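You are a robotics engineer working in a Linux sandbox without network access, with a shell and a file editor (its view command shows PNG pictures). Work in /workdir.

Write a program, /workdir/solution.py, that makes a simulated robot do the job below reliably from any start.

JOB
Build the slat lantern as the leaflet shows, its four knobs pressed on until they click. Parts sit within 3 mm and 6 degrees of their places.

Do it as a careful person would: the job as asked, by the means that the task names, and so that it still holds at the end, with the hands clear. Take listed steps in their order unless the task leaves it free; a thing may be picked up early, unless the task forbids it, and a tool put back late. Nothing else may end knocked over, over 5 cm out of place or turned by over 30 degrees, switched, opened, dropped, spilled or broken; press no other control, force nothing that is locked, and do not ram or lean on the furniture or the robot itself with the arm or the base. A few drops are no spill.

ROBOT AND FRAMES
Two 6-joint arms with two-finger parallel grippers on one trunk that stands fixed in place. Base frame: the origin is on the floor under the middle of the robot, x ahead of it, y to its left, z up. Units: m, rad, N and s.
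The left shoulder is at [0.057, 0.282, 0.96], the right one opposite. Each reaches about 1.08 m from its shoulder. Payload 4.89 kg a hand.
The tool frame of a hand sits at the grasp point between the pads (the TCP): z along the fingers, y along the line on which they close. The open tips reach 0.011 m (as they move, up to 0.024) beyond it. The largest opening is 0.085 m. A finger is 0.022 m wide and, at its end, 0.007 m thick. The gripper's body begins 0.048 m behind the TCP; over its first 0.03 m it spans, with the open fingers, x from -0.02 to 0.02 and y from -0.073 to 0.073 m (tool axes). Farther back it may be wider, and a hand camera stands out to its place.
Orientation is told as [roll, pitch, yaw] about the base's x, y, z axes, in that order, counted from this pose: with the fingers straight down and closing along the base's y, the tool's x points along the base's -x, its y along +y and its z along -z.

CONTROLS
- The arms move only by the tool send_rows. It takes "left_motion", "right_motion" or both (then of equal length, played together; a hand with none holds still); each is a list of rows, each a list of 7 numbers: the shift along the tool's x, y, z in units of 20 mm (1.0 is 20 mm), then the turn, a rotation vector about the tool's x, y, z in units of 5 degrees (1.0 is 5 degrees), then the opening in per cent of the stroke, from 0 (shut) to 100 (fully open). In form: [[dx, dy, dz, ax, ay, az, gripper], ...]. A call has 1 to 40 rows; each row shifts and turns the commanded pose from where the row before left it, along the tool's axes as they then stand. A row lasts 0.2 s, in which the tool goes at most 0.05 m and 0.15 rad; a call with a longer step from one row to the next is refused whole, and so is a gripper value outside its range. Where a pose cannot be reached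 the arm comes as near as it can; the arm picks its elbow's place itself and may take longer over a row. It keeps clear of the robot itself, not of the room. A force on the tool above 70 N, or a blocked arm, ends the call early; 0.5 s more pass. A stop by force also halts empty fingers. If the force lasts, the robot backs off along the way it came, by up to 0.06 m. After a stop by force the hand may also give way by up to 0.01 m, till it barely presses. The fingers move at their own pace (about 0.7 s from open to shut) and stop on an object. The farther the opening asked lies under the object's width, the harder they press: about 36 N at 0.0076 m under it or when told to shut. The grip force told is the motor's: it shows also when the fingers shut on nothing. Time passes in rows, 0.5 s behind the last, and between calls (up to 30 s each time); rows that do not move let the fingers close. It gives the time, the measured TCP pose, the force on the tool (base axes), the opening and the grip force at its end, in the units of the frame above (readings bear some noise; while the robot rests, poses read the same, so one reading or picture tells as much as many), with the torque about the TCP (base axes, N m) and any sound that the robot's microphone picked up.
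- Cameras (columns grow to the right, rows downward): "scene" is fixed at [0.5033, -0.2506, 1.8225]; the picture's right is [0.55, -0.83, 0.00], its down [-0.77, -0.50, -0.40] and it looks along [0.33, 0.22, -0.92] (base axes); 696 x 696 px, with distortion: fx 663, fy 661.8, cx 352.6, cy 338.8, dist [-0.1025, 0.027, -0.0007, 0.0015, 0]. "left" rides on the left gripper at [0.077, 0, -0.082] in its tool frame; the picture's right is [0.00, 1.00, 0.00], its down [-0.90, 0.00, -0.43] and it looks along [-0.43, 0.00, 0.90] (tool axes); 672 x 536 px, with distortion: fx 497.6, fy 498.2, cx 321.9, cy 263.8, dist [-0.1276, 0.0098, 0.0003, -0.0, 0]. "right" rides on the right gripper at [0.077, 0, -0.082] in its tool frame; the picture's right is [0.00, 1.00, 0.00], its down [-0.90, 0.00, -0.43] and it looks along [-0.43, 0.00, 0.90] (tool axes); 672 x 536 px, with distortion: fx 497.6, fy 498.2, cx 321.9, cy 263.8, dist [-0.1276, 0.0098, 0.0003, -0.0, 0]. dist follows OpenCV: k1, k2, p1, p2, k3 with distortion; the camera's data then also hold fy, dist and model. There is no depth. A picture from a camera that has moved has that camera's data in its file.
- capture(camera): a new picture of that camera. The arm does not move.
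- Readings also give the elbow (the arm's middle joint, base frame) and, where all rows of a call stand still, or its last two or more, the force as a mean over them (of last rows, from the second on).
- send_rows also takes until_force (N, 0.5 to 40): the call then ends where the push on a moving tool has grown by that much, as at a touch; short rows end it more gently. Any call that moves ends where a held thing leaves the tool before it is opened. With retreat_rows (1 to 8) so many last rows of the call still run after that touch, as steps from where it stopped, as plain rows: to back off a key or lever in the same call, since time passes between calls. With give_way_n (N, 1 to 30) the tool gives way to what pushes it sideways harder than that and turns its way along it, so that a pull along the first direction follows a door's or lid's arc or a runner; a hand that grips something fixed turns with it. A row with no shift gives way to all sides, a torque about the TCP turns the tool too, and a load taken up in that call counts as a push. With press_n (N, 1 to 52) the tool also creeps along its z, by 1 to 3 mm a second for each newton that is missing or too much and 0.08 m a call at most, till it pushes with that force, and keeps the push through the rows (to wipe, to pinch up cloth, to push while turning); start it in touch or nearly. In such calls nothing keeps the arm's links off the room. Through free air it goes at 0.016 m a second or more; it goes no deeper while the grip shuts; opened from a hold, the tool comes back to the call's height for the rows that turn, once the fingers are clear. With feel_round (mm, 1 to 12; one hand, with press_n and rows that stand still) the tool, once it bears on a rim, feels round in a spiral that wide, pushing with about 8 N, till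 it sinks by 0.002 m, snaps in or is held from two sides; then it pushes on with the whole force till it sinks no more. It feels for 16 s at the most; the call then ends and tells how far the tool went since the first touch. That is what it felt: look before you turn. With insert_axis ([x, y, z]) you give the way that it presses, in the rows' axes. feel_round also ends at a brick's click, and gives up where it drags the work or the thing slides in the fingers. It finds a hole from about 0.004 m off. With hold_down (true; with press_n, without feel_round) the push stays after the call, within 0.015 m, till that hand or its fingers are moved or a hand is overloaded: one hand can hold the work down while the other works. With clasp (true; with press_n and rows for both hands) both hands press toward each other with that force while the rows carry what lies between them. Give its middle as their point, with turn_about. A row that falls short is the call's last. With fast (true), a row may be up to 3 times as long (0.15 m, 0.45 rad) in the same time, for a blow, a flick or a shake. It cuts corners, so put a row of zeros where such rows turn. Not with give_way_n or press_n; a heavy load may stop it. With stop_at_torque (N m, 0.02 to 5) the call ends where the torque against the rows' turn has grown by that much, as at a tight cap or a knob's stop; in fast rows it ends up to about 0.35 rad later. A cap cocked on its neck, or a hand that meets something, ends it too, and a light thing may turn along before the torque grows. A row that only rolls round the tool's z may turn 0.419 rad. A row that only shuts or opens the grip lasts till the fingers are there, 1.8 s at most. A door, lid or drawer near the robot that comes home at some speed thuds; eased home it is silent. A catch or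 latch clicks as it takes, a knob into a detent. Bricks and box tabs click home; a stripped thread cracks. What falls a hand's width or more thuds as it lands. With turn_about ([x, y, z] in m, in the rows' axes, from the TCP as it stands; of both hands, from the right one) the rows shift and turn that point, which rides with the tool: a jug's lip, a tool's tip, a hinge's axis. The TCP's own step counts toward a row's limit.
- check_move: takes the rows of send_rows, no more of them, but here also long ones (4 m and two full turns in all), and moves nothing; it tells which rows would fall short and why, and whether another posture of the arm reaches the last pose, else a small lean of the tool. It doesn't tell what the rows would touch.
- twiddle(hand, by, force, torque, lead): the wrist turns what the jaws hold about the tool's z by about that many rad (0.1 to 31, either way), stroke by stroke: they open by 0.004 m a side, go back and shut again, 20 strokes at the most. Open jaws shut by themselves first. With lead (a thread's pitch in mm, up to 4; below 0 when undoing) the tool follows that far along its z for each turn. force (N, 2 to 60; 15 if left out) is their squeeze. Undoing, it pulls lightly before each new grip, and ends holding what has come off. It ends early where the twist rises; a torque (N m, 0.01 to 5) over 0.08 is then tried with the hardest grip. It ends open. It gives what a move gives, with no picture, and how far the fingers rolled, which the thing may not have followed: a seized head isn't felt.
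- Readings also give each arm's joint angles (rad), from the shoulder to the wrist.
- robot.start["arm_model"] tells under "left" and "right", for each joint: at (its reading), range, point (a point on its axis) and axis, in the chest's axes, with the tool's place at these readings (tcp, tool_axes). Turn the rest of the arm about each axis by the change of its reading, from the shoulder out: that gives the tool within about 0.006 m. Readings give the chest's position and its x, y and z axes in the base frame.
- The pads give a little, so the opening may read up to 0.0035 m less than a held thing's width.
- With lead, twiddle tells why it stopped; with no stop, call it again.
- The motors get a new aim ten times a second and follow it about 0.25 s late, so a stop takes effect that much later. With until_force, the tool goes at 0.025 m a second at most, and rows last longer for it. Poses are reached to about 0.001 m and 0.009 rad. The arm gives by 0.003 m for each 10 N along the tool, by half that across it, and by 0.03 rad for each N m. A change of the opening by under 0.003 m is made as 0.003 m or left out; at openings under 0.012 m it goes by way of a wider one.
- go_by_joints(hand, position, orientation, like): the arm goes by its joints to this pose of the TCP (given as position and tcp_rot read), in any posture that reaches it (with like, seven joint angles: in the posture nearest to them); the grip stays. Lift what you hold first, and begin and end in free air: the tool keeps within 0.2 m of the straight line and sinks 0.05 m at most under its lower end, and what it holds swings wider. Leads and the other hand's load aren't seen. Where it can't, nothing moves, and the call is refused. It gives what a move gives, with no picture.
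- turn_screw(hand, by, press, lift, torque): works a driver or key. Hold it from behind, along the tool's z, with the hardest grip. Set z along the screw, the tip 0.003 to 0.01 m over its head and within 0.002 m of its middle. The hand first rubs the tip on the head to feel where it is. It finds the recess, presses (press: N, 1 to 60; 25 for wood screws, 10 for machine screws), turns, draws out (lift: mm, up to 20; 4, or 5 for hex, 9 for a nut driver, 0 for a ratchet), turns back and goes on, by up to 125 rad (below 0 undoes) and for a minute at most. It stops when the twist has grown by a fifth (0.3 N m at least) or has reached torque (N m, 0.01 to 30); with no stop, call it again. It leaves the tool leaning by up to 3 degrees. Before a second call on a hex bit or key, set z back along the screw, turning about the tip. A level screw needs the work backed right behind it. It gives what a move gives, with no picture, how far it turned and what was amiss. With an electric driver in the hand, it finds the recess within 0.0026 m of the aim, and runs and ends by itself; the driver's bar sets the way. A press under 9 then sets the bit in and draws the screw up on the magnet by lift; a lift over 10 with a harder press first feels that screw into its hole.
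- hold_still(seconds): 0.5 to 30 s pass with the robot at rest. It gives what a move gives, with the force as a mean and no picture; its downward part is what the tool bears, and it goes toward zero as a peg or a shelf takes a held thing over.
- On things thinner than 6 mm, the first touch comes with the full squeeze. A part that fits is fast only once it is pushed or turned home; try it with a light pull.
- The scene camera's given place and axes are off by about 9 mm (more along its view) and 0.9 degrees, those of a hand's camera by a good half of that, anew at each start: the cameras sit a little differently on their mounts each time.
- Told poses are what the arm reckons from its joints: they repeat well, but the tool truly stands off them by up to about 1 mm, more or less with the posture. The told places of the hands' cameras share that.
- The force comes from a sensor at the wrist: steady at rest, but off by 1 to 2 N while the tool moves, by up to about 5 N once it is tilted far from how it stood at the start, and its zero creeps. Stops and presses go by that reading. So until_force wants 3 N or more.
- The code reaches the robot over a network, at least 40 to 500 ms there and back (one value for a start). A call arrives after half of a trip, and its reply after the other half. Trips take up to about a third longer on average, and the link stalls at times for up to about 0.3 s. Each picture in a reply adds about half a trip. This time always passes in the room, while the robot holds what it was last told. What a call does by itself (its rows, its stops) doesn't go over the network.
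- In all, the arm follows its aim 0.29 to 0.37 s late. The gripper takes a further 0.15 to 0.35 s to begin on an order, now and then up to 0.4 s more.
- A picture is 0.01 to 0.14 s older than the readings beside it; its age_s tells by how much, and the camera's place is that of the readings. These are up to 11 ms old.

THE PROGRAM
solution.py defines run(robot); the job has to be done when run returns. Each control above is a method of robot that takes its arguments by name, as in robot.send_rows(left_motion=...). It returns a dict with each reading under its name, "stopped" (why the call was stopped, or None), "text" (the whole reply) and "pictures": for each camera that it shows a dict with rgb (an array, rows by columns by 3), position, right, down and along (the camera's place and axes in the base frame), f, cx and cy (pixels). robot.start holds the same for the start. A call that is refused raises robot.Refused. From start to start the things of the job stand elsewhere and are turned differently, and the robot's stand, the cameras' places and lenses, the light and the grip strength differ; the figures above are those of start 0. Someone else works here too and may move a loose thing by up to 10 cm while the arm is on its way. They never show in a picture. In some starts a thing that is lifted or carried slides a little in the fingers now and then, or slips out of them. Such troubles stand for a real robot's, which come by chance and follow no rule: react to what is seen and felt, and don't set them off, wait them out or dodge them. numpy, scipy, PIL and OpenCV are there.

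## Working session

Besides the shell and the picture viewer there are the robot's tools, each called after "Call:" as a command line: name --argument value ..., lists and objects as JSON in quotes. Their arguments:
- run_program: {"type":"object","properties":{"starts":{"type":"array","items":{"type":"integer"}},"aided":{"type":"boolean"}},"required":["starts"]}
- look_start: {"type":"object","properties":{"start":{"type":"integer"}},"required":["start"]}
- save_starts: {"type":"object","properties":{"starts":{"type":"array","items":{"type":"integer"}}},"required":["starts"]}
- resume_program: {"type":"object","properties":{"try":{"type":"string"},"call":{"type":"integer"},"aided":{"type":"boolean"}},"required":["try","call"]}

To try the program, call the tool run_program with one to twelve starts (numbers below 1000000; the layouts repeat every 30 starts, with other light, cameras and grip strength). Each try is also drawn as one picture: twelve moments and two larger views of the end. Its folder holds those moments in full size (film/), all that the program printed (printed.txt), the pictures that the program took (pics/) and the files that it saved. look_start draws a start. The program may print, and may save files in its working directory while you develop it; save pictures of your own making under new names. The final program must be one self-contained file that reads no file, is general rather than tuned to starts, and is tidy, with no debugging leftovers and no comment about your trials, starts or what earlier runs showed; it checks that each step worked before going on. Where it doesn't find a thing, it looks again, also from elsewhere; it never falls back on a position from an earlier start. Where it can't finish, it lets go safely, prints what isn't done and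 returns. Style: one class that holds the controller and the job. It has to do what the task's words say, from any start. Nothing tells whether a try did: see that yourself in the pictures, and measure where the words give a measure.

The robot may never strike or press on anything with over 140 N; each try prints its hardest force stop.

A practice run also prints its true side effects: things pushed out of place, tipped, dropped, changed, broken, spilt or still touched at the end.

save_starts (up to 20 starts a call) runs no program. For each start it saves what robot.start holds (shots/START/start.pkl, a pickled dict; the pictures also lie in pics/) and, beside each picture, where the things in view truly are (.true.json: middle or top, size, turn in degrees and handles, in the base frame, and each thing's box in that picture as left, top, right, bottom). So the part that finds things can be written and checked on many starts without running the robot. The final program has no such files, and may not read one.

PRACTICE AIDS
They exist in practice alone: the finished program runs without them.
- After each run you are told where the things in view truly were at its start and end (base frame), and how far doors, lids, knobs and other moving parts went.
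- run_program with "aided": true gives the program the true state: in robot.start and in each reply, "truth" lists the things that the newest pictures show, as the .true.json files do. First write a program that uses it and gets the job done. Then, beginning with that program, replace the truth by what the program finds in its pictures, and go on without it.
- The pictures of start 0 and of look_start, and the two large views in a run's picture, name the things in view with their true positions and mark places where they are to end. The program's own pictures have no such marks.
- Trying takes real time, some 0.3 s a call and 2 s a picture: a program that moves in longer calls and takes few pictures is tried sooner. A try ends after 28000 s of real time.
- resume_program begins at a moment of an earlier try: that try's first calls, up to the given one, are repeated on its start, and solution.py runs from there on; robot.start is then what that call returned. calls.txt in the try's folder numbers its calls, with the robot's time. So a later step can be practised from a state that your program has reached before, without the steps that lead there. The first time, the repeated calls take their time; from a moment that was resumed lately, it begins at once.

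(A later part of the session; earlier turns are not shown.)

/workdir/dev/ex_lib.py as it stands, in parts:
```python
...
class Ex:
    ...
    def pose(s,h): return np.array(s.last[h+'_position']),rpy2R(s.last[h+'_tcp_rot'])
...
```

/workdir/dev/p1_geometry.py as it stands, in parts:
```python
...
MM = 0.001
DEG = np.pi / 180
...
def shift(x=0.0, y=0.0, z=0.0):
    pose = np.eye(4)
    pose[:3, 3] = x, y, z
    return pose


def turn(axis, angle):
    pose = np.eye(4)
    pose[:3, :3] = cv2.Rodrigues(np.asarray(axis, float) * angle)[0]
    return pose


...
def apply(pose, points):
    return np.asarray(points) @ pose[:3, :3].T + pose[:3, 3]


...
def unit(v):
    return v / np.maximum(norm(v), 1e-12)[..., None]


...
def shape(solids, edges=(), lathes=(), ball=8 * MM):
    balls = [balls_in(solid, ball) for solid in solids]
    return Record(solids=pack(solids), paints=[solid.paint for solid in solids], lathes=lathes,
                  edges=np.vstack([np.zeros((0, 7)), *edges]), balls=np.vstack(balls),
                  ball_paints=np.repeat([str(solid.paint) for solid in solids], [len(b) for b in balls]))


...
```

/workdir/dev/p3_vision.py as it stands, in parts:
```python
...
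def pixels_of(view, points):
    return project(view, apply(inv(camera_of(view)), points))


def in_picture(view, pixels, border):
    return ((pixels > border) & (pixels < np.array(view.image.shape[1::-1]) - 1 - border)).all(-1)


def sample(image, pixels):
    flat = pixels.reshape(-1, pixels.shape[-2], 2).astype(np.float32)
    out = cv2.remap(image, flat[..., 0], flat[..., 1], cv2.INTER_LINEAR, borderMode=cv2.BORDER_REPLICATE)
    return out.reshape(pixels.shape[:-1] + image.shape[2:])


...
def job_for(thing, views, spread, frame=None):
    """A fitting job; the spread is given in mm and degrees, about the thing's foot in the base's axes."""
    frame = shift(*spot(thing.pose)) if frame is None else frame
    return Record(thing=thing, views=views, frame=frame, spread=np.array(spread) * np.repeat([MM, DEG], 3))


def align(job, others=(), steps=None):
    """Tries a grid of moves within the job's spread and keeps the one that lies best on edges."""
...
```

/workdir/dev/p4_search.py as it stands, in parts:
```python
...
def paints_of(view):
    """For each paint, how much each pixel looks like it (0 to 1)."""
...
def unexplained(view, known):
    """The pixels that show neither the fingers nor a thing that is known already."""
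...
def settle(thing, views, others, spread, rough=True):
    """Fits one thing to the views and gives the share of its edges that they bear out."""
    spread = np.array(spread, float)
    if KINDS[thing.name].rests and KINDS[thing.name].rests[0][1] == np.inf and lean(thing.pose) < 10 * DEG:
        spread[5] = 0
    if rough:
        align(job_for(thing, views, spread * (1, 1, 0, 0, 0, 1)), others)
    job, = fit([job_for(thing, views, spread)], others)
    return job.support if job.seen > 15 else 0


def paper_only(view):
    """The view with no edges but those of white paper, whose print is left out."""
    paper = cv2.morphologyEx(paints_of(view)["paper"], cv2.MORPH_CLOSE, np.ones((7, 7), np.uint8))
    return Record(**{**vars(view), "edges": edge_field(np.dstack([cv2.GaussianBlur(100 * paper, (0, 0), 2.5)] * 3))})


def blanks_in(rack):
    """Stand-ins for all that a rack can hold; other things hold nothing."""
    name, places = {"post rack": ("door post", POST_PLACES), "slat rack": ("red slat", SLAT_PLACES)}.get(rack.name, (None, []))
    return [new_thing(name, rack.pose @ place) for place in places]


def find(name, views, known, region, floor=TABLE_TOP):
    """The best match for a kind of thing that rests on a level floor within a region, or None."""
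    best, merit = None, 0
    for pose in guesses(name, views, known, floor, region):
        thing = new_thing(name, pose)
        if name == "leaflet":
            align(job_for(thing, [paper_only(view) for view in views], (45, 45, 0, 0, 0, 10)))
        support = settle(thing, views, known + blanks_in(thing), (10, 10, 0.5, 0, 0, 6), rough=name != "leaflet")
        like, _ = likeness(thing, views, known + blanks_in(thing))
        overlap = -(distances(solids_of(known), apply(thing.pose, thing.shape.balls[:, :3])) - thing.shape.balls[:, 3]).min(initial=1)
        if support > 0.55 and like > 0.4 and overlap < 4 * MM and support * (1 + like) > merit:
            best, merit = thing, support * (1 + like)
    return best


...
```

```bash
cd /workdir/dev; python - <<'E'
s=open('p4_search.py').read()
a=s.index("def paper_only");b=s.index("def blanks_in")
s=s[:a]+'''def frame_paper(leaflet, views):
    """Moves the leaflet to where it has paper just within its rim and none just beyond."""
    rim = leaflet.shape.edges[::2]
    outward = rim[:, :3] - rim[:, :3].mean(0)
    outward = unit(outward - (outward * rim[:, 3:6]).sum(1, keepdims=True) * rim[:, 3:6])
    free = [unexplained(view, []) for view in views]
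    for scale in (1, 0.3):
        steps = np.linspace(-scale, scale, 15)
        poses = np.array([shift(0.05 * x, 0.07 * y) @ leaflet.pose @ turn(Z, 10 * DEG * a) for x in steps for y in steps for a in steps])
        score = 0
        for view, mask in zip(views, free):
            inner, outer = (pixels_of(view, apply(poses, rim[:, :3] + side * 8 * MM * scale * outward)) for side in (-1, 1))
            seen = in_picture(view, inner, 1) * in_picture(view, outer, 1) * sample(mask, inner) * sample(mask, outer)
            score = score + ((sample(paints_of(view)["paper"], inner) - sample(paints_of(view)["paper"], outer)) * seen).sum(1)
        leaflet.pose = poses[score.argmax()]


'''+s[b:]
s=s.replace("            align(job_for(thing, [paper_only(view) for view in views], (45, 45, 0, 0, 0, 10)))\n","            frame_paper(thing, views)\n")
s=s.replace("(10, 10, 0.5, 0, 0, 6), rough","(10, 10, 0.5, 0, 0, 9), rough")
s=s.replace('''    if rough:
        align(job_for(thing, views, spread * (1, 1, 0, 0, 0, 1)), others)
''','''    for share in (1, 0.4) if rough else ():
        align(job_for(thing, views, spread * share * (1, 1, 0, 0, 0, 1)), others)
''')
open('p4_search.py','w').write(s)
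s=open('p1_geometry.py').read()
s=s.replace('''    return np.asarray(points) @ pose[:3, :3].T + pose[:3, 3]
''','''    """Points moved by one pose, or by each of several."""
    origin = pose[..., :3, 3]
    return np.asarray(points) @ np.swapaxes(pose[..., :3, :3], -1, -2) + (origin if pose.ndim == 2 else origin[:, None])
''')
open('p1_geometry.py','w').write(s)
E
export OMP_NUM_THREADS=1 OPENBLAS_NUM_THREADS=1; time python t11.py | sed 's/ [0-9.]*s;/;/g'
```

```text
0 [609.3 -29.5 740. ] yaw 0.1 lean 0.0 leaflet 0.90/0.56; slat rack 0.93/0.27; base 0.96/0.93; frame 0.94/0.92; post rack 0.75/0.50; dish 0.92/0.88; candle 0.97/0.71; knob 1.00/0.82; knob 0.99/0.79; knob 0.94/0.77; knob 1.00/0.78; knob NONE []
10 [609.4 -30.1 740. ] yaw 0.1 lean 0.0 leaflet 0.95/0.66; slat rack 0.93/0.25; base 0.97/0.92; frame 0.86/0.87; post rack 0.75/0.52; dish 0.92/0.91; candle 0.89/0.88; knob 1.00/0.82; knob 0.91/0.85; knob 0.93/0.80; knob 0.99/0.83; knob NONE []
24 [608.9 -28.8 740. ] yaw -0.1 lean 0.0 leaflet 0.97/0.60; slat rack 0.94/0.21; base 0.91/0.93; frame 0.85/0.82; post rack 0.74/0.51; dish 0.94/0.72; candle 0.96/0.98; knob 1.00/0.87; knob 1.00/0.85; knob 1.00/0.85; knob 0.92/0.82; knob NONE []
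1 [609.   69.6 740. ] yaw -0.0 lean 0.0 leaflet 0.99/0.66; slat rack 0.95/0.21; base 0.92/0.83; frame 0.95/0.72; post rack 0.80/0.54; dish 0.87/0.93; candle 0.93/0.92; knob 0.99/0.83; knob 1.00/0.80; knob 0.97/0.80; knob 0.98/0.79; knob NONE []
9 [609.8 -28.7 740. ] yaw -0.0 lean 0.0 leaflet 0.97/0.64; slat rack 0.95/0.25; base 0.98/0.94; frame 0.85/0.91; post rack 0.73/0.50; dish 0.94/0.92; candle 0.92/0.87; knob 1.00/0.86; knob 1.00/0.82; knob 1.00/0.80; knob 0.89/0.87; knob NONE ['door post off 0.6 mm -89.7 deg']
14 [610.5 -29.8 740. ] yaw 0.1 lean 0.0 leaflet 0.97/0.60; slat rack 0.87/0.22; base 0.93/0.95; frame 0.84/0.91; post rack 0.76/0.50; dish 0.79/0.91; candle 0.98/0.98; knob 1.00/0.83; knob 1.00/0.81; knob 0.92/0.80; knob 1.00/0.83; knob NONE []
real	0m56.870s
user	0m58.170s
sys	0m1.081s
```

```bash
cd /workdir/dev && ls -la && cat p1_geometry.py
```

```text
total 96
drwxr-xr-x 3 agent agent  4096 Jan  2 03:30 .
drwxr-xr-x 8 agent agent  4096 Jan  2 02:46 ..
-rw-r--r-- 1 agent agent  1706 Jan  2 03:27 dv.py
-rw-r--r-- 1 agent agent  1595 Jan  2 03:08 ex4.py
-rw-r--r-- 1 agent agent  3362 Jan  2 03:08 ex_lib.py
drwxr-xr-x 2 agent agent  4096 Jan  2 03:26 old
-rw-r--r-- 1 agent agent  1039 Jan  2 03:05 ortho.py
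-rw-r--r-- 1 agent agent  8847 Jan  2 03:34 p1_geometry.py
-rw-r--r-- 1 agent agent  8085 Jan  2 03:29 p2_parts.py
-rw-r--r-- 1 agent agent 10269 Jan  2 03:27 p3_vision.py
-rw-r--r-- 1 agent agent 11189 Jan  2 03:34 p4_search.py
-rw-r--r-- 1 agent agent   395 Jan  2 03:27 t10.py
-rw-r--r-- 1 agent agent  1313 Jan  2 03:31 t11.py
-rw-r--r-- 1 agent agent   542 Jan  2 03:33 t12.py
-rw-r--r-- 1 agent agent  1979 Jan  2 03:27 t8.py
-rw-r--r-- 1 agent agent  1043 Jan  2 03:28 t9.py
-rw-r--r-- 1 agent agent  1618 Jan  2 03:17 util.py
"""Builds the slat lantern with two arms, guided by the hand cameras and by touch."""
import functools
import itertools
from types import SimpleNamespace as Record

import cv2
import numpy as np
from scipy.spatial.transform import Rotation

MM = 0.001
DEG = np.pi / 180
X, Y, Z = np.eye(3)


# ---------------------------------------------------------------- poses (4 x 4 matrices)

def shift(x=0.0, y=0.0, z=0.0):
    pose = np.eye(4)
    pose[:3, 3] = x, y, z
    return pose


def turn(axis, angle):
    pose = np.eye(4)
    pose[:3, :3] = cv2.Rodrigues(np.asarray(axis, float) * angle)[0]
    return pose


def screw(twist):
    """The pose of a shift (first three numbers) and a rotation vector (last three)."""
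    return shift(*twist[:3]) @ turn(twist[3:], 1.0)


def twist_of(pose):
    return np.r_[pose[:3, 3], Rotation.from_matrix(pose[:3, :3]).as_rotvec()]


def inv(pose):
    out = np.eye(4)
    out[:3, :3] = pose[:3, :3].T
    out[:3, 3] = -pose[:3, :3].T @ pose[:3, 3]
    return out


def apply(pose, points):
    """Points moved by one pose, or by each of several."""
    origin = pose[..., :3, 3]
    return np.asarray(points) @ np.swapaxes(pose[..., :3, :3], -1, -2) + (origin if pose.ndim == 2 else origin[:, None])


def spot(pose):
    return pose[:3, 3].copy()


def moved_to(pose, point):
    out = pose.copy()
    out[:3, 3] = point
    return out


def raised(pose, height):
    return shift(z=height) @ pose


def heading(pose):
    return np.arctan2(pose[1, 0], pose[0, 0])


def lean(pose):
    return np.arccos(np.clip(abs(pose[2, 2]), 0, 1))


def angle_between(a, b):
    return np.arccos(np.clip((np.sum(a[:3, :3] * b[:3, :3]) - 1) / 2, -1, 1))


def norm(v):
    return np.linalg.norm(v, axis=-1)


def unit(v):
    return v / np.maximum(norm(v), 1e-12)[..., None]


# ---------------------------------------------------------------- shapes
# A shape has solids (boxes and cylinders) and balls that fill them, for hiding and clearance;
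# edges (points with tangents); and lathes (round surfaces, whose outline depends on the eye).

def box(x, y, z, paint=None, pose=np.eye(4)):
    lo, hi = np.sort(np.array([x, y, z], float)).T * MM
    return Record(pose=pose @ shift(*(lo + hi) / 2), half=(hi - lo) / 2, round=False, paint=paint)


def rod(radius, z, paint=None, pose=np.eye(4)):
    half = np.array([radius, radius, (z[1] - z[0]) / 2]) * MM
    return Record(pose=pose @ shift(z=(z[0] + z[1]) / 2 * MM), half=half, round=True, paint=paint)


def line(a, b, step=4.0, weight=1.0, trim=0.8):
    """Edge samples [point, tangent, weight] between two points given in mm."""
    a, b = np.array(a, float), np.array(b, float)
    length = norm(b - a)
    count = max(2, int(round(length / step)))
    along = trim + (np.arange(count) + 0.5) / count * (length - 2 * trim)
    tangent = (b - a) / length
    return np.c_[(a + along[:, None] * tangent) * MM, np.tile(tangent, (count, 1)), np.full(count, weight)]


def loop(corners, z, **options):
    return np.vstack([line((*a, z), (*b, z), **options) for a, b in zip(corners, np.roll(corners, -1, 0))])


def rectangle(half_x, half_y, x=0.0, y=0.0):
    return np.array([(-1, -1), (1, -1), (1, 1), (-1, 1)]) * (half_x, half_y) + (x, y)


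def prism(corners, z, foot=0.3, **options):
    """The edges of an upright prism; those of its foot lie in shadow and count less."""
    uprights = [line((*c, z[0]), (*c, z[1]), **options) for c in corners]
    return np.vstack([loop(corners, z[1], **options), loop(corners, z[0], **{**options, "weight": foot}), *uprights])


def circle(radius, z, x=0.0, y=0.0, count=40, weight=1.0, pose=np.eye(4)):
    a = (np.arange(count) + 0.5) * 2 * np.pi / count
    points = np.c_[x + radius * np.cos(a), y + radius * np.sin(a), np.full(count, z)] * MM
    return np.c_[apply(pose, points), np.c_[-np.sin(a), np.cos(a), 0 * a] @ pose[:3, :3].T, np.full(count, weight)]


def lathe(profile, step=2.0, pose=np.eye(4)):
    """A round surface from its profile, a list of (radius, height) in mm."""
    profile = np.array(profile, float)
    samples = np.vstack([line((a[0], 0, a[1]), (b[0], 0, b[1]), step, trim=0) for a, b in zip(profile, profile[1:])])
    normals = unit(np.diff(profile, axis=0))[:, ::-1] * (1, -1)
    return Record(pose=pose, r=samples[:, 0], z=samples[:, 2], dr=samples[:, 3], dz=samples[:, 5],
                  bends=[(circle(*bend), below, above) for bend, below, above in zip(profile[1:-1], normals, normals[1:])])


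def balls_in(solid, largest):
    """Balls [centre, radius] that fill a solid's outer layer."""
    radius = min(solid.half.min(), largest)
    core = solid.half - radius
    axes = [np.linspace(-c, c, int(np.ceil(2 * c / max(1.7 * radius, 0.75 * largest) - 1e-6)) + 1) for c in core]
    centres = np.array(list(itertools.product(*axes)))
    centres = centres[(np.abs(centres) > core - 1e-6).any(1)]
    if solid.round:
        centres[:, :2] = unit(centres[:, :2]) * np.abs(centres[:, :2]).max(1, keepdims=True)
    return np.c_[apply(solid.pose, centres), np.full(len(centres), radius)]


def shape(solids, edges=(), lathes=(), ball=8 * MM):
    balls = [balls_in(solid, ball) for solid in solids]
    return Record(solids=pack(solids), paints=[solid.paint for solid in solids], lathes=lathes,
                  edges=np.vstack([np.zeros((0, 7)), *edges]), balls=np.vstack(balls),
                  ball_paints=np.repeat([str(solid.paint) for solid in solids], [len(b) for b in balls]))


def pack(solids):
    return Record(pose=np.array([s.pose for s in solids]).reshape(-1, 4, 4),
                  half=np.array([s.half for s in solids]).reshape(-1, 3),
                  round=np.array([s.round for s in solids], bool))


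def solids_of(things):
    """The solids of these things, in the frame that their poses are given in."""
    if not things:
        return pack([])
    return Record(pose=np.concatenate([t.pose @ t.shape.solids.pose for t in things]),
                  half=np.concatenate([t.shape.solids.half for t in things]),
                  round=np.concatenate([t.shape.solids.round for t in things]))


def local_points(solids, points):
    """Points in the frame of each solid: an array of solids by points by 3."""
    return (points[None] - solids.pose[:, None, :3, 3]) @ solids.pose[:, :3, :3]


def distances(solids, points):
    """Signed distances, solids by points."""
    p = np.abs(local_points(solids, points))
    q = p - solids.half[:, None]
    q[solids.round, :, 0] = norm(p[solids.round, :, :2]) - solids.half[solids.round, None, 0]
    q[solids.round, :, 1] = -1
    return norm(np.maximum(q, 0)) + np.minimum(q.max(-1), 0)


def hidden(solids, eye, points, grow):
    """Which points the solids, grown by so much, hide from the eye."""
    if not len(solids.half) or not len(points):
        return np.zeros(len(points), bool)
    start = local_points(solids, eye[None])
    ray = local_points(solids, points) - start
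    ray[np.abs(ray) < 1e-9] = 1e-9
    half = solids.half[:, None] + grow
    a, b = (-half - start) / ray, (half - start) / ray
    enter, leave = np.minimum(a, b).max(-1), np.maximum(a, b).min(-1)
    r = solids.round
    if r.any():
        s, d = start[r, :, :2], ray[r, :, :2]
        dd, sd = (d * d).sum(-1), (s * d).sum(-1)
        square = sd * sd - dd * ((s * s).sum(-1) - half[r, :, 0] ** 2)
        root = np.sqrt(np.maximum(square, 0))
        enter[r] = np.maximum(enter[r], np.where(square > 0, (-sd - root) / dd, np.inf))
        leave[r] = np.minimum(leave[r], (-sd + root) / dd)
    return ((enter < leave) & (leave > 0) & (enter < 1 - (max(grow, 0) * 3) / norm(points - eye))).any(0)


def outline(form, eye):
    """The edge samples of a shape that can be seen from an eye given in its frame."""
    rows = [form.edges]
    for surface in form.lathes:
        e = apply(inv(surface.pose), eye)
        cosine = (surface.r + (e[2] - surface.z) * surface.dr / surface.dz) / max(norm(e[:2]), 1e-9)
        ok = np.abs(cosine) < 1
        r, z, dr, dz = surface.r[ok], surface.z[ok], surface.dr[ok], surface.dz[ok]
        found = []
        for side in (-1, 1):
            a = np.arctan2(e[1], e[0]) + side * np.arccos(cosine[ok])
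            points = np.c_[r * np.cos(a), r * np.sin(a), z]
            tangents = unit(np.cross(np.c_[dz * np.cos(a), dz * np.sin(a), -dr], points - e))
            found.append(np.c_[points, tangents, np.ones(len(r))])
        for ring, below, above in surface.bends:
            sight = np.c_[((e - ring[:, :3])[:, :2] * unit(ring[:, :2])).sum(1), e[2] - ring[:, 2]]
            found.append(ring[(sight @ below) * (sight @ above) < 0])
        found = np.vstack(found)
        rows.append(np.c_[apply(surface.pose, found[:, :3]), found[:, 3:6] @ surface.pose[:3, :3].T, found[:, 6]])
    rows = np.vstack(rows)
    return rows[~hidden(form.solids, eye, rows[:, :3], -0.15 * MM)]
```

```bash
cd /workdir/dev && cat p2_parts.py
```

```text
# ---------------------------------------------------------------- the parts
# Shapes are given in mm. Each has its origin in the middle of its foot, a post at its shoulder.

TABLE_TOP = 0.74
BASE_TOP = 28 * MM
RECESS_DEPTH = 4 * MM
DISH_FLOOR = 4 * MM
POST_TOP = 120 * MM
TENON = 17 * MM
PIN = 26 * MM
GROOVE_FLOOR = 6 * MM
SLAT_HEIGHT = 39 * MM
FRAME_TOP = 12 * MM
SOCKETS = rectangle(55, 55)
POST_PLACES = [shift(x * MM, 0, 26 * MM) for x in (-93, -31, 31, 93)]
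SLAT_PLACES = [shift(31 * k * MM, 0, 6 * MM) @ turn(Z, 90 * DEG) for k in range(-4, 5)]
LAYERS = "red", "yellow", "teal"


def base_shape():
    return shape([box((-75, 75), (-75, 75), (0, 28), "walnut")],
                 [prism(rectangle(74.9, 74.9), (0, 28), step=6), circle(26.85, 28, weight=0.5),
                  *[loop(rectangle(6.5, 6.5, *centre), 28, step=1.5, weight=2) for centre in SOCKETS]])


def post_shape(paint, grooves):
    """A post with a groove in its +x face and, if it has two, one in its +y face."""
    p, g, b, top = 11.85, 3.8, 5.9, 120
    corners = [(-p, -p), (p, -p), (p, -g), (b, -g), (b, g), (p, g), (p, p)]
    plan = [((-p, b), (-p, b)), ((b, p), (-p, -g)), ((b, p), (g, p))]
    if grooves == 2:
        corners += [(g, p), (g, b), (-g, b), (-g, p)]
        plan += [((-p, -g), (b, p)), ((g, b), (b, p))]
    else:
        plan += [((-p, b), (b, p))]
    corners = np.array(corners + [(-p, p)])
    solids = [box(x, y, (0, top), paint) for x, y in plan]
    solids += [box((-6, 6), (-6, 6), (-17, 0), "beech"), rod(3.5, (top, 146), "beech")]
    edges = [loop(corners, top, step=1.2, trim=0.6), loop(corners, 0, step=1.2, trim=0.6, weight=0.7),
             *[line((*c, 0), (*c, top), weight=1 if np.abs(c).min() == p else 0.4) for c in corners],
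             prism(rectangle(6, 6), (0, -17), foot=0.1, step=2, weight=0.5), circle(3.5, top, count=16, weight=0.5)]
    return shape(solids, edges, [lathe([(3.5, top), (3.5, 142.4), (1.3, 146)], 1.3)])


def slat_shape(paint):
    l, t, h = 48.2, 2.85, 39
    edges = [line((-l, y, z), (l, y, z), 3) for y in (-t, t) for z in (0, h)]
    edges += [line((x, -t, z), (x, t, z), 0.6) for x in (-l, l) for z in (0, h)]
    edges += [line((*c, 0), (*c, h), 2.5) for c in rectangle(l, t)]
    return shape([box((-l, l), (-t, t), (0, h), paint)], edges)


def frame_shape():
    """The top frame; its handle runs along x."""
    handle = shift(z=50 * MM) @ turn(Y, 90 * DEG)
    solids = [box(x, y, (0, 12), "walnut") for s in (-1, 1) for x, y in (((-75, 75), (40 * s, 75 * s)), ((40 * s, 75 * s), (-40, 40)))]
    solids += [rod(8, (-31.5, 31.5), "beech", handle), rod(2, (-55, 55), None, handle),
               *[rod(2, (12, 50), None, shift(x * MM)) for x in (-55, 55)]]
    edges = [prism(rectangle(74.9, 74.9), (0, 12), step=5), prism(rectangle(40, 40), (0, 12), step=5),
             *[circle(4.2, 12, *centre, count=24) for centre in SOCKETS],
             *[circle(8, z, count=16, weight=0.5, pose=handle) for z in (-31.3, 31.3)]]
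    return shape(solids, edges, [lathe([(8, -31), (8, 31)], 3, handle)])


def knob_shape():
    profile = [(9, 0), (10.93, 1.9), (10.93, 15.5), (8.5, 21), (5.3, 23.2), (0.5, 24)]
    return shape([rod(9, (0, 20), "brass"), rod(10.93, (1.9, 15.5), "brass"), rod(5.3, (20, 23.3), "brass")],
                 [circle(9, 0)], [lathe(profile, 1.2)], 5 * MM)


def dish_shape():
    return shape([rod(25.9, (0, 19.5), "brass")], [circle(25.9, 19.5, count=50), circle(19.9, 19.5), circle(25.6, 0.3, weight=0.5)],
                 [lathe([(25.9, 1), (25.9, 19)])])


def candle_shape():
    return shape([rod(18.8, (0, 68.5), "wax"), rod(1, (68.5, 77))], [circle(18.7, 68.5, weight=0.7), circle(18.7, 0.8, weight=0.5)],
                 [lathe([(18.8, 1), (18.8, 68)], 3)])


def post_rack_shape():
    return shape([box((-125, 125), (-28, 28), (0, 26), "beech")], [prism(rectangle(124.8, 27.9), (0, 25.8))])


def slat_rack_shape():
    return shape([box((-140, 140), (-57, 57), (0, 16), "beech")], [prism(rectangle(139.8, 56.9), (0, 15.7))], ball=12 * MM)


def leaflet_shape():
    """A board that leans back along +x from its lower edge, on a prop."""
    board = shift(z=5.5 * MM) @ turn(Y, 30 * DEG)
    corners = apply(board, np.array([(0, -210, 0), (0, 210, 0), (0, 210, 297), (0, -210, 297)]) * MM) / MM
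    return shape([box((0, 4), (-210, 210), (0, 297), "paper", board), box((100, 180), (-210, 210), (0, 160))],
                 [line(a, b, 8) for a, b in zip(corners, np.roll(corners, -1, 0))], ball=0.04)


def table_shape():
    """The table top, from the middle of its near edge, and the wall beyond its right end."""
    return shape([box((0, 700), (-698, 698), (-60, 0)), box((-900, 900), (-790, -1000), (-700, 1500))],
                 [line((0, -690, 0), (0, 690, 0), 20), *[line((10, y, 0), (500, y, 0), 8) for y in (-698, 698)]], ball=1)


def tip_reach(width):
    """How far the fingertips stand out beyond the TCP at this opening."""
    return np.sqrt((57.15 * MM) ** 2 - (width / 2 - 5.67 * MM) ** 2) - 32.66 * MM


@functools.lru_cache(256)
def gripper_shape(width):
    """The gripper in its tool frame, with the edges of the finger pads."""
    tip = tip_reach(width) / MM
    solids = [box((-19, 19), (-24, 24), (-48, -66)), box((-19, 19), (-43, 43), (-66, -97)),
              box((-54, -35), (-18, 18), (-84, -130))]
    edges = []
    for side in (-1, 1):
        face, skin, outer, spine, knuckle = side * (width / 2 / MM + np.array([0.05, 1.65, 6.65, 13, 32]))
        solids += [box((-11, 11), (face, outer), (tip - 37.7, tip - 2)), box((-8, 8), (face, outer), (tip - 6.6, tip)),
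                   box((-7.5, 7.5), (outer, spine), (tip - 40, tip - 6.5)), box((-13, 13), (face + side, spine + side * 2), (tip - 39, -55)),
                   box((-13, 13), (spine, knuckle), (tip - 42, tip - 56))]
        top, foot = np.array([knuckle - side * 5, tip - 51]), np.array([side * 62, -78])
        slant = turn(X, np.arctan2(*(top - foot) * (-1, 1)))
        solids.append(box((-14, 14), (-7, 7), (-7, norm(top - foot) + 3), pose=shift(0, *foot * MM) @ slant))
        edges += [line((11, skin, tip - 32.7), (11, skin, tip - 4.8), 1), line((11, outer, tip - 29.7), (11, outer, tip - 4.8), 1),
                  line((9.4, face, tip - 1.22), (9.4, outer, tip - 1.22), 0.5), line((-11, face, tip - 37.66), (-11, face, tip - 4.8), 1),
                  line((-6.2, face, tip), (6.2, face, tip), 1), line((-11, face, tip - 37.66), (-11, skin + side * 1.5, tip - 37.66), 0.5, trim=0.5)]
    return shape(solids, edges, ball=9 * MM)


CAMERA_MOUNT = shift(0.077, 0, -0.082) @ turn(Y, -25.5 * DEG) @ turn(Z, 90 * DEG)
CAMERA = shape([box((-13, 13), (-13, 13), (-26, 0)), box((-6, 6), (0, 50), (-27, -15))])
LYING = turn(Y, 90 * DEG)


def kind(form, rests, turns, grips=()):
    """A kind of thing: the ways it can rest on a surface, each with how often it is the same in a full turn."""
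    return Record(shape=form, rests=list(zip(rests, turns)), grips=grips)


def post_kind(paint, grooves):
    return kind(post_shape(paint, grooves), [shift(-60 * MM, 0, 12 * MM) @ LYING @ turn(Z, k * 90 * DEG) for k in range(4)], [1] * 4)


def slat_kind(paint):
    return kind(slat_shape(paint), [shift(0, 19.5 * MM, 3 * MM) @ turn(X, 90 * DEG), np.eye(4)], [2, 2])


KINDS = {
    "table": kind(table_shape(), [], []),
    "leaflet": kind(leaflet_shape(), [np.eye(4)], [1]),
    "base": kind(base_shape(), [np.eye(4)], [4]),
    "frame": kind(frame_shape(), [np.eye(4)], [2]),
    "post rack": kind(post_rack_shape(), [np.eye(4)], [2]),
    "slat rack": kind(slat_rack_shape(), [np.eye(4)], [2]),
    "dish": kind(dish_shape(), [np.eye(4)], [np.inf]),
    "candle": kind(candle_shape(), [np.eye(4), shift(-34 * MM, 0, 19 * MM) @ LYING], [np.inf, 1]),
    "knob": kind(knob_shape(), [np.eye(4), shift(-11 * MM, 0, 11 * MM) @ LYING], [np.inf, 1]),
    "corner post": post_kind("white", 2),
    "door post": post_kind("walnut", 1),
    **{f"{paint} slat": slat_kind(paint) for paint in LAYERS},
}


def new_thing(name, pose):
    return Record(name=name, shape=KINDS[name].shape, pose=pose)
```

```bash
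cd /workdir/dev && cat p3_vision.py
```

```text
# ---------------------------------------------------------------- fitting shapes to pictures

GAMMA = 2.2
FAINT_EDGE = 2.5     # grey levels a pixel
EDGE_NOISE = 1.0     # pixels; neighbouring samples err alike


def make_view(picture, tool, width, mount):
    """A hand camera's picture, with the pose and the opening of its hand."""
    rgb = picture["rgb"].astype(np.float32)
    return Record(rgb=rgb, image=cv2.GaussianBlur((rgb / 255) ** GAMMA, (0, 0), 0.6), edges=edge_field(rgb), paints=None,
                  focal=np.array([picture["f"], picture["fy"]]), centre=np.array([picture["cx"], picture["cy"]]), dist=picture["dist"],
                  tool=tool, mount=mount, gripper=Record(shape=gripper_shape(round(width, 4)), pose=tool))


def project(view, points):
    """Pixels of points given in the camera's frame."""
    depth = np.maximum(points[..., 2], 1e-3)
    x, y = points[..., 0] / depth, points[..., 1] / depth
    k1, k2, p1, p2, k3 = view.dist
    r2 = np.minimum(x * x + y * y, 1.5)
    gain = 1 + r2 * (k1 + r2 * (k2 + r2 * k3))
    u = x * gain + 2 * p1 * x * y + p2 * (r2 + 2 * x * x)
    v = y * gain + p1 * (r2 + 2 * y * y) + 2 * p2 * x * y
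    return np.stack([u, v], -1) * view.focal + view.centre


def camera_of(view):
    return view.tool @ view.mount.pose


def pixels_of(view, points):
    return project(view, apply(inv(camera_of(view)), points))


def in_picture(view, pixels, border):
    return ((pixels > border) & (pixels < np.array(view.image.shape[1::-1]) - 1 - border)).all(-1)


def sample(image, pixels):
    flat = pixels.reshape(-1, pixels.shape[-2], 2).astype(np.float32)
    out = cv2.remap(image, flat[..., 0], flat[..., 1], cv2.INTER_LINEAR, borderMode=cv2.BORDER_REPLICATE)
    return out.reshape(pixels.shape[:-1] + image.shape[2:])


def seen_edges(view, thing, others):
    """The edge samples of a thing that this view should show, with their pixels and normals."""
    camera = camera_of(view)
    rows = outline(thing.shape, apply(inv(thing.pose), spot(camera)))
    to_camera = inv(camera) @ thing.pose
    pixels = project(view, apply(to_camera, rows[:, :3]))
    along = project(view, apply(to_camera, rows[:, :3] + rows[:, 3:6] * MM)) - pixels
    scale = view.focal[0] * MM / np.maximum(apply(to_camera, rows[:, :3])[:, 2], 1e-3)
    ok = in_picture(view, pixels, 5) & (norm(along) > 0.2 * scale)
    blockers = solids_of([t for t in [*others, view.gripper] if t is not thing])
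    ok[ok] = ~hidden(blockers, spot(camera), apply(thing.pose, rows[ok, :3]), 0.6 * MM)
    along = unit(along[ok])
    return Record(view=view, points=rows[ok, :3], weight=rows[ok, 6] * np.minimum(1, norm(along) * 2),
                  pixels=pixels[ok], normals=np.c_[-along[:, 1], along[:, 0]])


def match_edges(edges, span):
    """Finds for each sample the picture's edge within span pixels along its normal."""
    steps = np.arange(-np.ceil(span) - 1.5, np.ceil(span) + 1.6, 0.5)
    along = np.c_[edges.normals[:, 1], -edges.normals[:, 0]]
    grid = edges.pixels[:, None] + steps[None, :, None] * edges.normals[:, None]
    profile = sum(sample(edges.view.image, grid + k * along[:, None]) for k in (-1.5, -0.5, 0.5, 1.5)) / 4
    slope = norm(profile[:, 3:] - profile[:, :-3])
    slope = slope[:, 1:] + slope[:, :-1]
    grey = 255 * profile ** (1 / GAMMA)
    contrast = norm(grey[:, 5:-1] - grey[:, 1:-5]) / 2
    offsets = steps[2:-2]
    middle = slope[:, 1:-1]
    peak = (middle >= slope[:, :-2]) & (middle > slope[:, 2:])
    merit = peak * np.sqrt(contrast) * np.exp(-0.5 * (offsets[1:-1] / (0.8 * span)) ** 2)
    best = merit.argmax(1)
    index = np.arange(len(best))
    a, b, c = slope[index, best], slope[index, best + 1], slope[index, best + 2]
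    edges.offset = offsets[best + 1] + np.clip(0.25 * (c - a) / np.maximum(2 * b - a - c, 1e-9), -0.5, 0.5)
    edges.strength = np.where(merit.max(1) > 0, contrast[index, best], 0)
    edges.trust = np.clip((edges.strength - FAINT_EDGE) / (3 * FAINT_EDGE), 0, 1)
    edges.found = edges.pixels + edges.offset[:, None] * edges.normals


def fit(jobs, others=(), mount=None, spans=(5, 3, 2, 1.5)):
    """Moves things, and the camera on its mount if given, till their edges match the pictures.

    A job has a thing, its views, and the frame and spread (six numbers) in which it may move.
    Each job gets its support: the share of its edges that the pictures bear out.
    """
    size = 6 * len(jobs) + 6
    spread = np.concatenate([job.spread for job in jobs] + [mount.spread if mount else np.zeros(6)])
    free = spread > 0
    state = np.zeros(size)
    starts = [job.thing.pose for job in jobs]
    mount_start = mount.pose if mount else None
    for span in spans:
        matched = []
            for view in job.views:
                edges = seen_edges(view, job.thing, others)
                if len(edges.points):
                    match_edges(edges, span)
                    matched.append((k, edges))
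        for _ in range(3):
            normal = np.diag(1 / np.where(free, spread, 1) ** 2)
            pull = -normal @ state
            for k, edges in matched:
                job, view = jobs[k], edges.view
                to_camera = inv(camera_of(view))
                world = apply(job.thing.pose, edges.points)
                local = apply(to_camera, world)
                pixels = project(view, local)
                edges.miss = ((edges.found - pixels) * edges.normals).sum(1)
                slope = np.stack([((project(view, local + 1e-5 * axis) - pixels) * edges.normals).sum(1) / 1e-5
                                  for axis in (X, Y, Z)], 1)
                rows = np.zeros((len(local), size))
                in_frame = slope @ (to_camera @ job.frame)[:3, :3]
                rows[:, 6 * k:6 * k + 6] = np.c_[in_frame, np.cross(apply(inv(job.frame), world) - state[6 * k:6 * k + 3], in_frame)]
                if mount is view.mount:
                    rows[:, -6:] = -np.c_[slope, np.cross(local, slope)]
                weight = edges.weight * edges.trust / (1 + (edges.miss / (0.25 * span)) ** 2) ** 2 / EDGE_NOISE ** 2
                normal += rows.T @ (rows * weight[:, None])
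                pull += rows.T @ (weight * edges.miss)
            if free.any():
                state[free] += np.linalg.solve(normal[np.ix_(free, free)], pull[free])
                job.thing.pose = job.frame @ screw(state[6 * k:6 * k + 6]) @ inv(job.frame) @ starts[k]
            if mount:
                mount.pose = mount_start @ screw(state[-6:])
        job.edges = [edges for index, edges in matched if index == k]
        job.seen = sum(e.weight.sum() for e in job.edges)
        job.support = sum((e.weight * np.minimum(1, 3 * e.trust) * (np.abs(e.miss) < 1.0)).sum() for e in job.edges) / max(job.seen, 1e-6)
        job.change = state[6 * k:6 * k + 6]
    return jobs


def job_for(thing, views, spread, frame=None):
    """A fitting job; the spread is given in mm and degrees, about the thing's foot in the base's axes."""
    frame = shift(*spot(thing.pose)) if frame is None else frame
    return Record(thing=thing, views=views, frame=frame, spread=np.array(spread) * np.repeat([MM, DEG], 3))


def align(job, others=(), steps=None):
    """Tries a grid of moves within the job's spread and keeps the one that lies best on edges."""
    edge_sets = [e for e in (seen_edges(view, job.thing, others) for view in job.views) if len(e.points)]
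    if not edge_sets:
        return
    moves = []
    for edges in edge_sets:
        keep = slice(None, None, max(1, len(edges.points) * len(edge_sets) // 160))
        edges.points, edges.weight, edges.pixels, edges.normals = edges.points[keep], edges.weight[keep], edges.pixels[keep], edges.normals[keep]
        moves.append(np.stack([pixels_of(edges.view, apply(job.frame @ screw(0.01 * job.spread * axis) @ inv(job.frame) @ job.thing.pose, edges.points))
                               - edges.pixels for axis in np.eye(6)]) * 100)
    reach = np.max([np.percentile(norm(move), 80, axis=1) for move in moves], 0)
    counts = np.minimum(np.ceil(reach / 1.6), 14).astype(int)
    while np.prod(2 * counts + 1) > 12000:
        counts[counts.argmax()] -= 1
    grid = np.array(list(itertools.product(*[np.linspace(-1, 1, 2 * n + 1) if n else [0.0] for n in counts])))
    score = 0
    for edges, move in zip(edge_sets, moves):
        pixels = edges.pixels + np.tensordot(grid, move, 1)
        field = sample(edges.view.edges, pixels)
        nx, ny = edges.normals.T
        across = np.sqrt(np.maximum(field[..., 0] * nx * nx + 2 * field[..., 1] * nx * ny + field[..., 2] * ny * ny, 0))
        score = score + (across / (across + 4 * FAINT_EDGE) * in_picture(edges.view, pixels, 1)) @ edges.weight
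    best = grid[(score * (1 - 0.03 * (grid ** 2).mean(1))).argmax()]
    job.thing.pose = job.frame @ screw(best * job.spread) @ inv(job.frame) @ job.thing.pose


def edge_field(image):
    """The colour gradient's structure tensor (xx, xy, yy) at each pixel."""
    smooth = cv2.GaussianBlur(image, (0, 0), 1.0)
    gx, gy = cv2.Scharr(smooth, -1, 1, 0) / 32, cv2.Scharr(smooth, -1, 0, 1) / 32
    return np.dstack([(gx * gx).sum(2), (gx * gy).sum(2), (gy * gy).sum(2)])


def calibrate(views):
    """Finds where a hand's camera sits, from the finger pads in its pictures; tells how well they fit."""
    mount = views[0].mount
    pads = Record(shape=views[0].gripper.shape, pose=np.eye(4))
    in_tool = [Record(**{**vars(view), "tool": np.eye(4), "gripper": pads}) for view in views]
    mount.spread = np.repeat([4 * MM, 0.6 * DEG], 3)
    best = 0, CAMERA_MOUNT
    for height in (0, 8, -8, 16, -16, 4, -4, 12, -12):
        mount.pose = shift(z=height * MM) @ CAMERA_MOUNT
        for spread in ((12, 12, 6), (3, 2, 5), (1, 1, 2)):
            align(job_for(pads, in_tool, [*spread, 0, 0, 0]))
            mount.pose, pads.pose = inv(pads.pose) @ mount.pose, np.eye(4)
        job, = fit([job_for(pads, in_tool, [0] * 6)], mount=mount, spans=(5, 4, 3, 2, 1.5))
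        best = max(best, (job.support, mount.pose), key=lambda entry: entry[0])
        if best[0] > 0.95:
            break
    mount.pose = best[1]
    return best[0]
```

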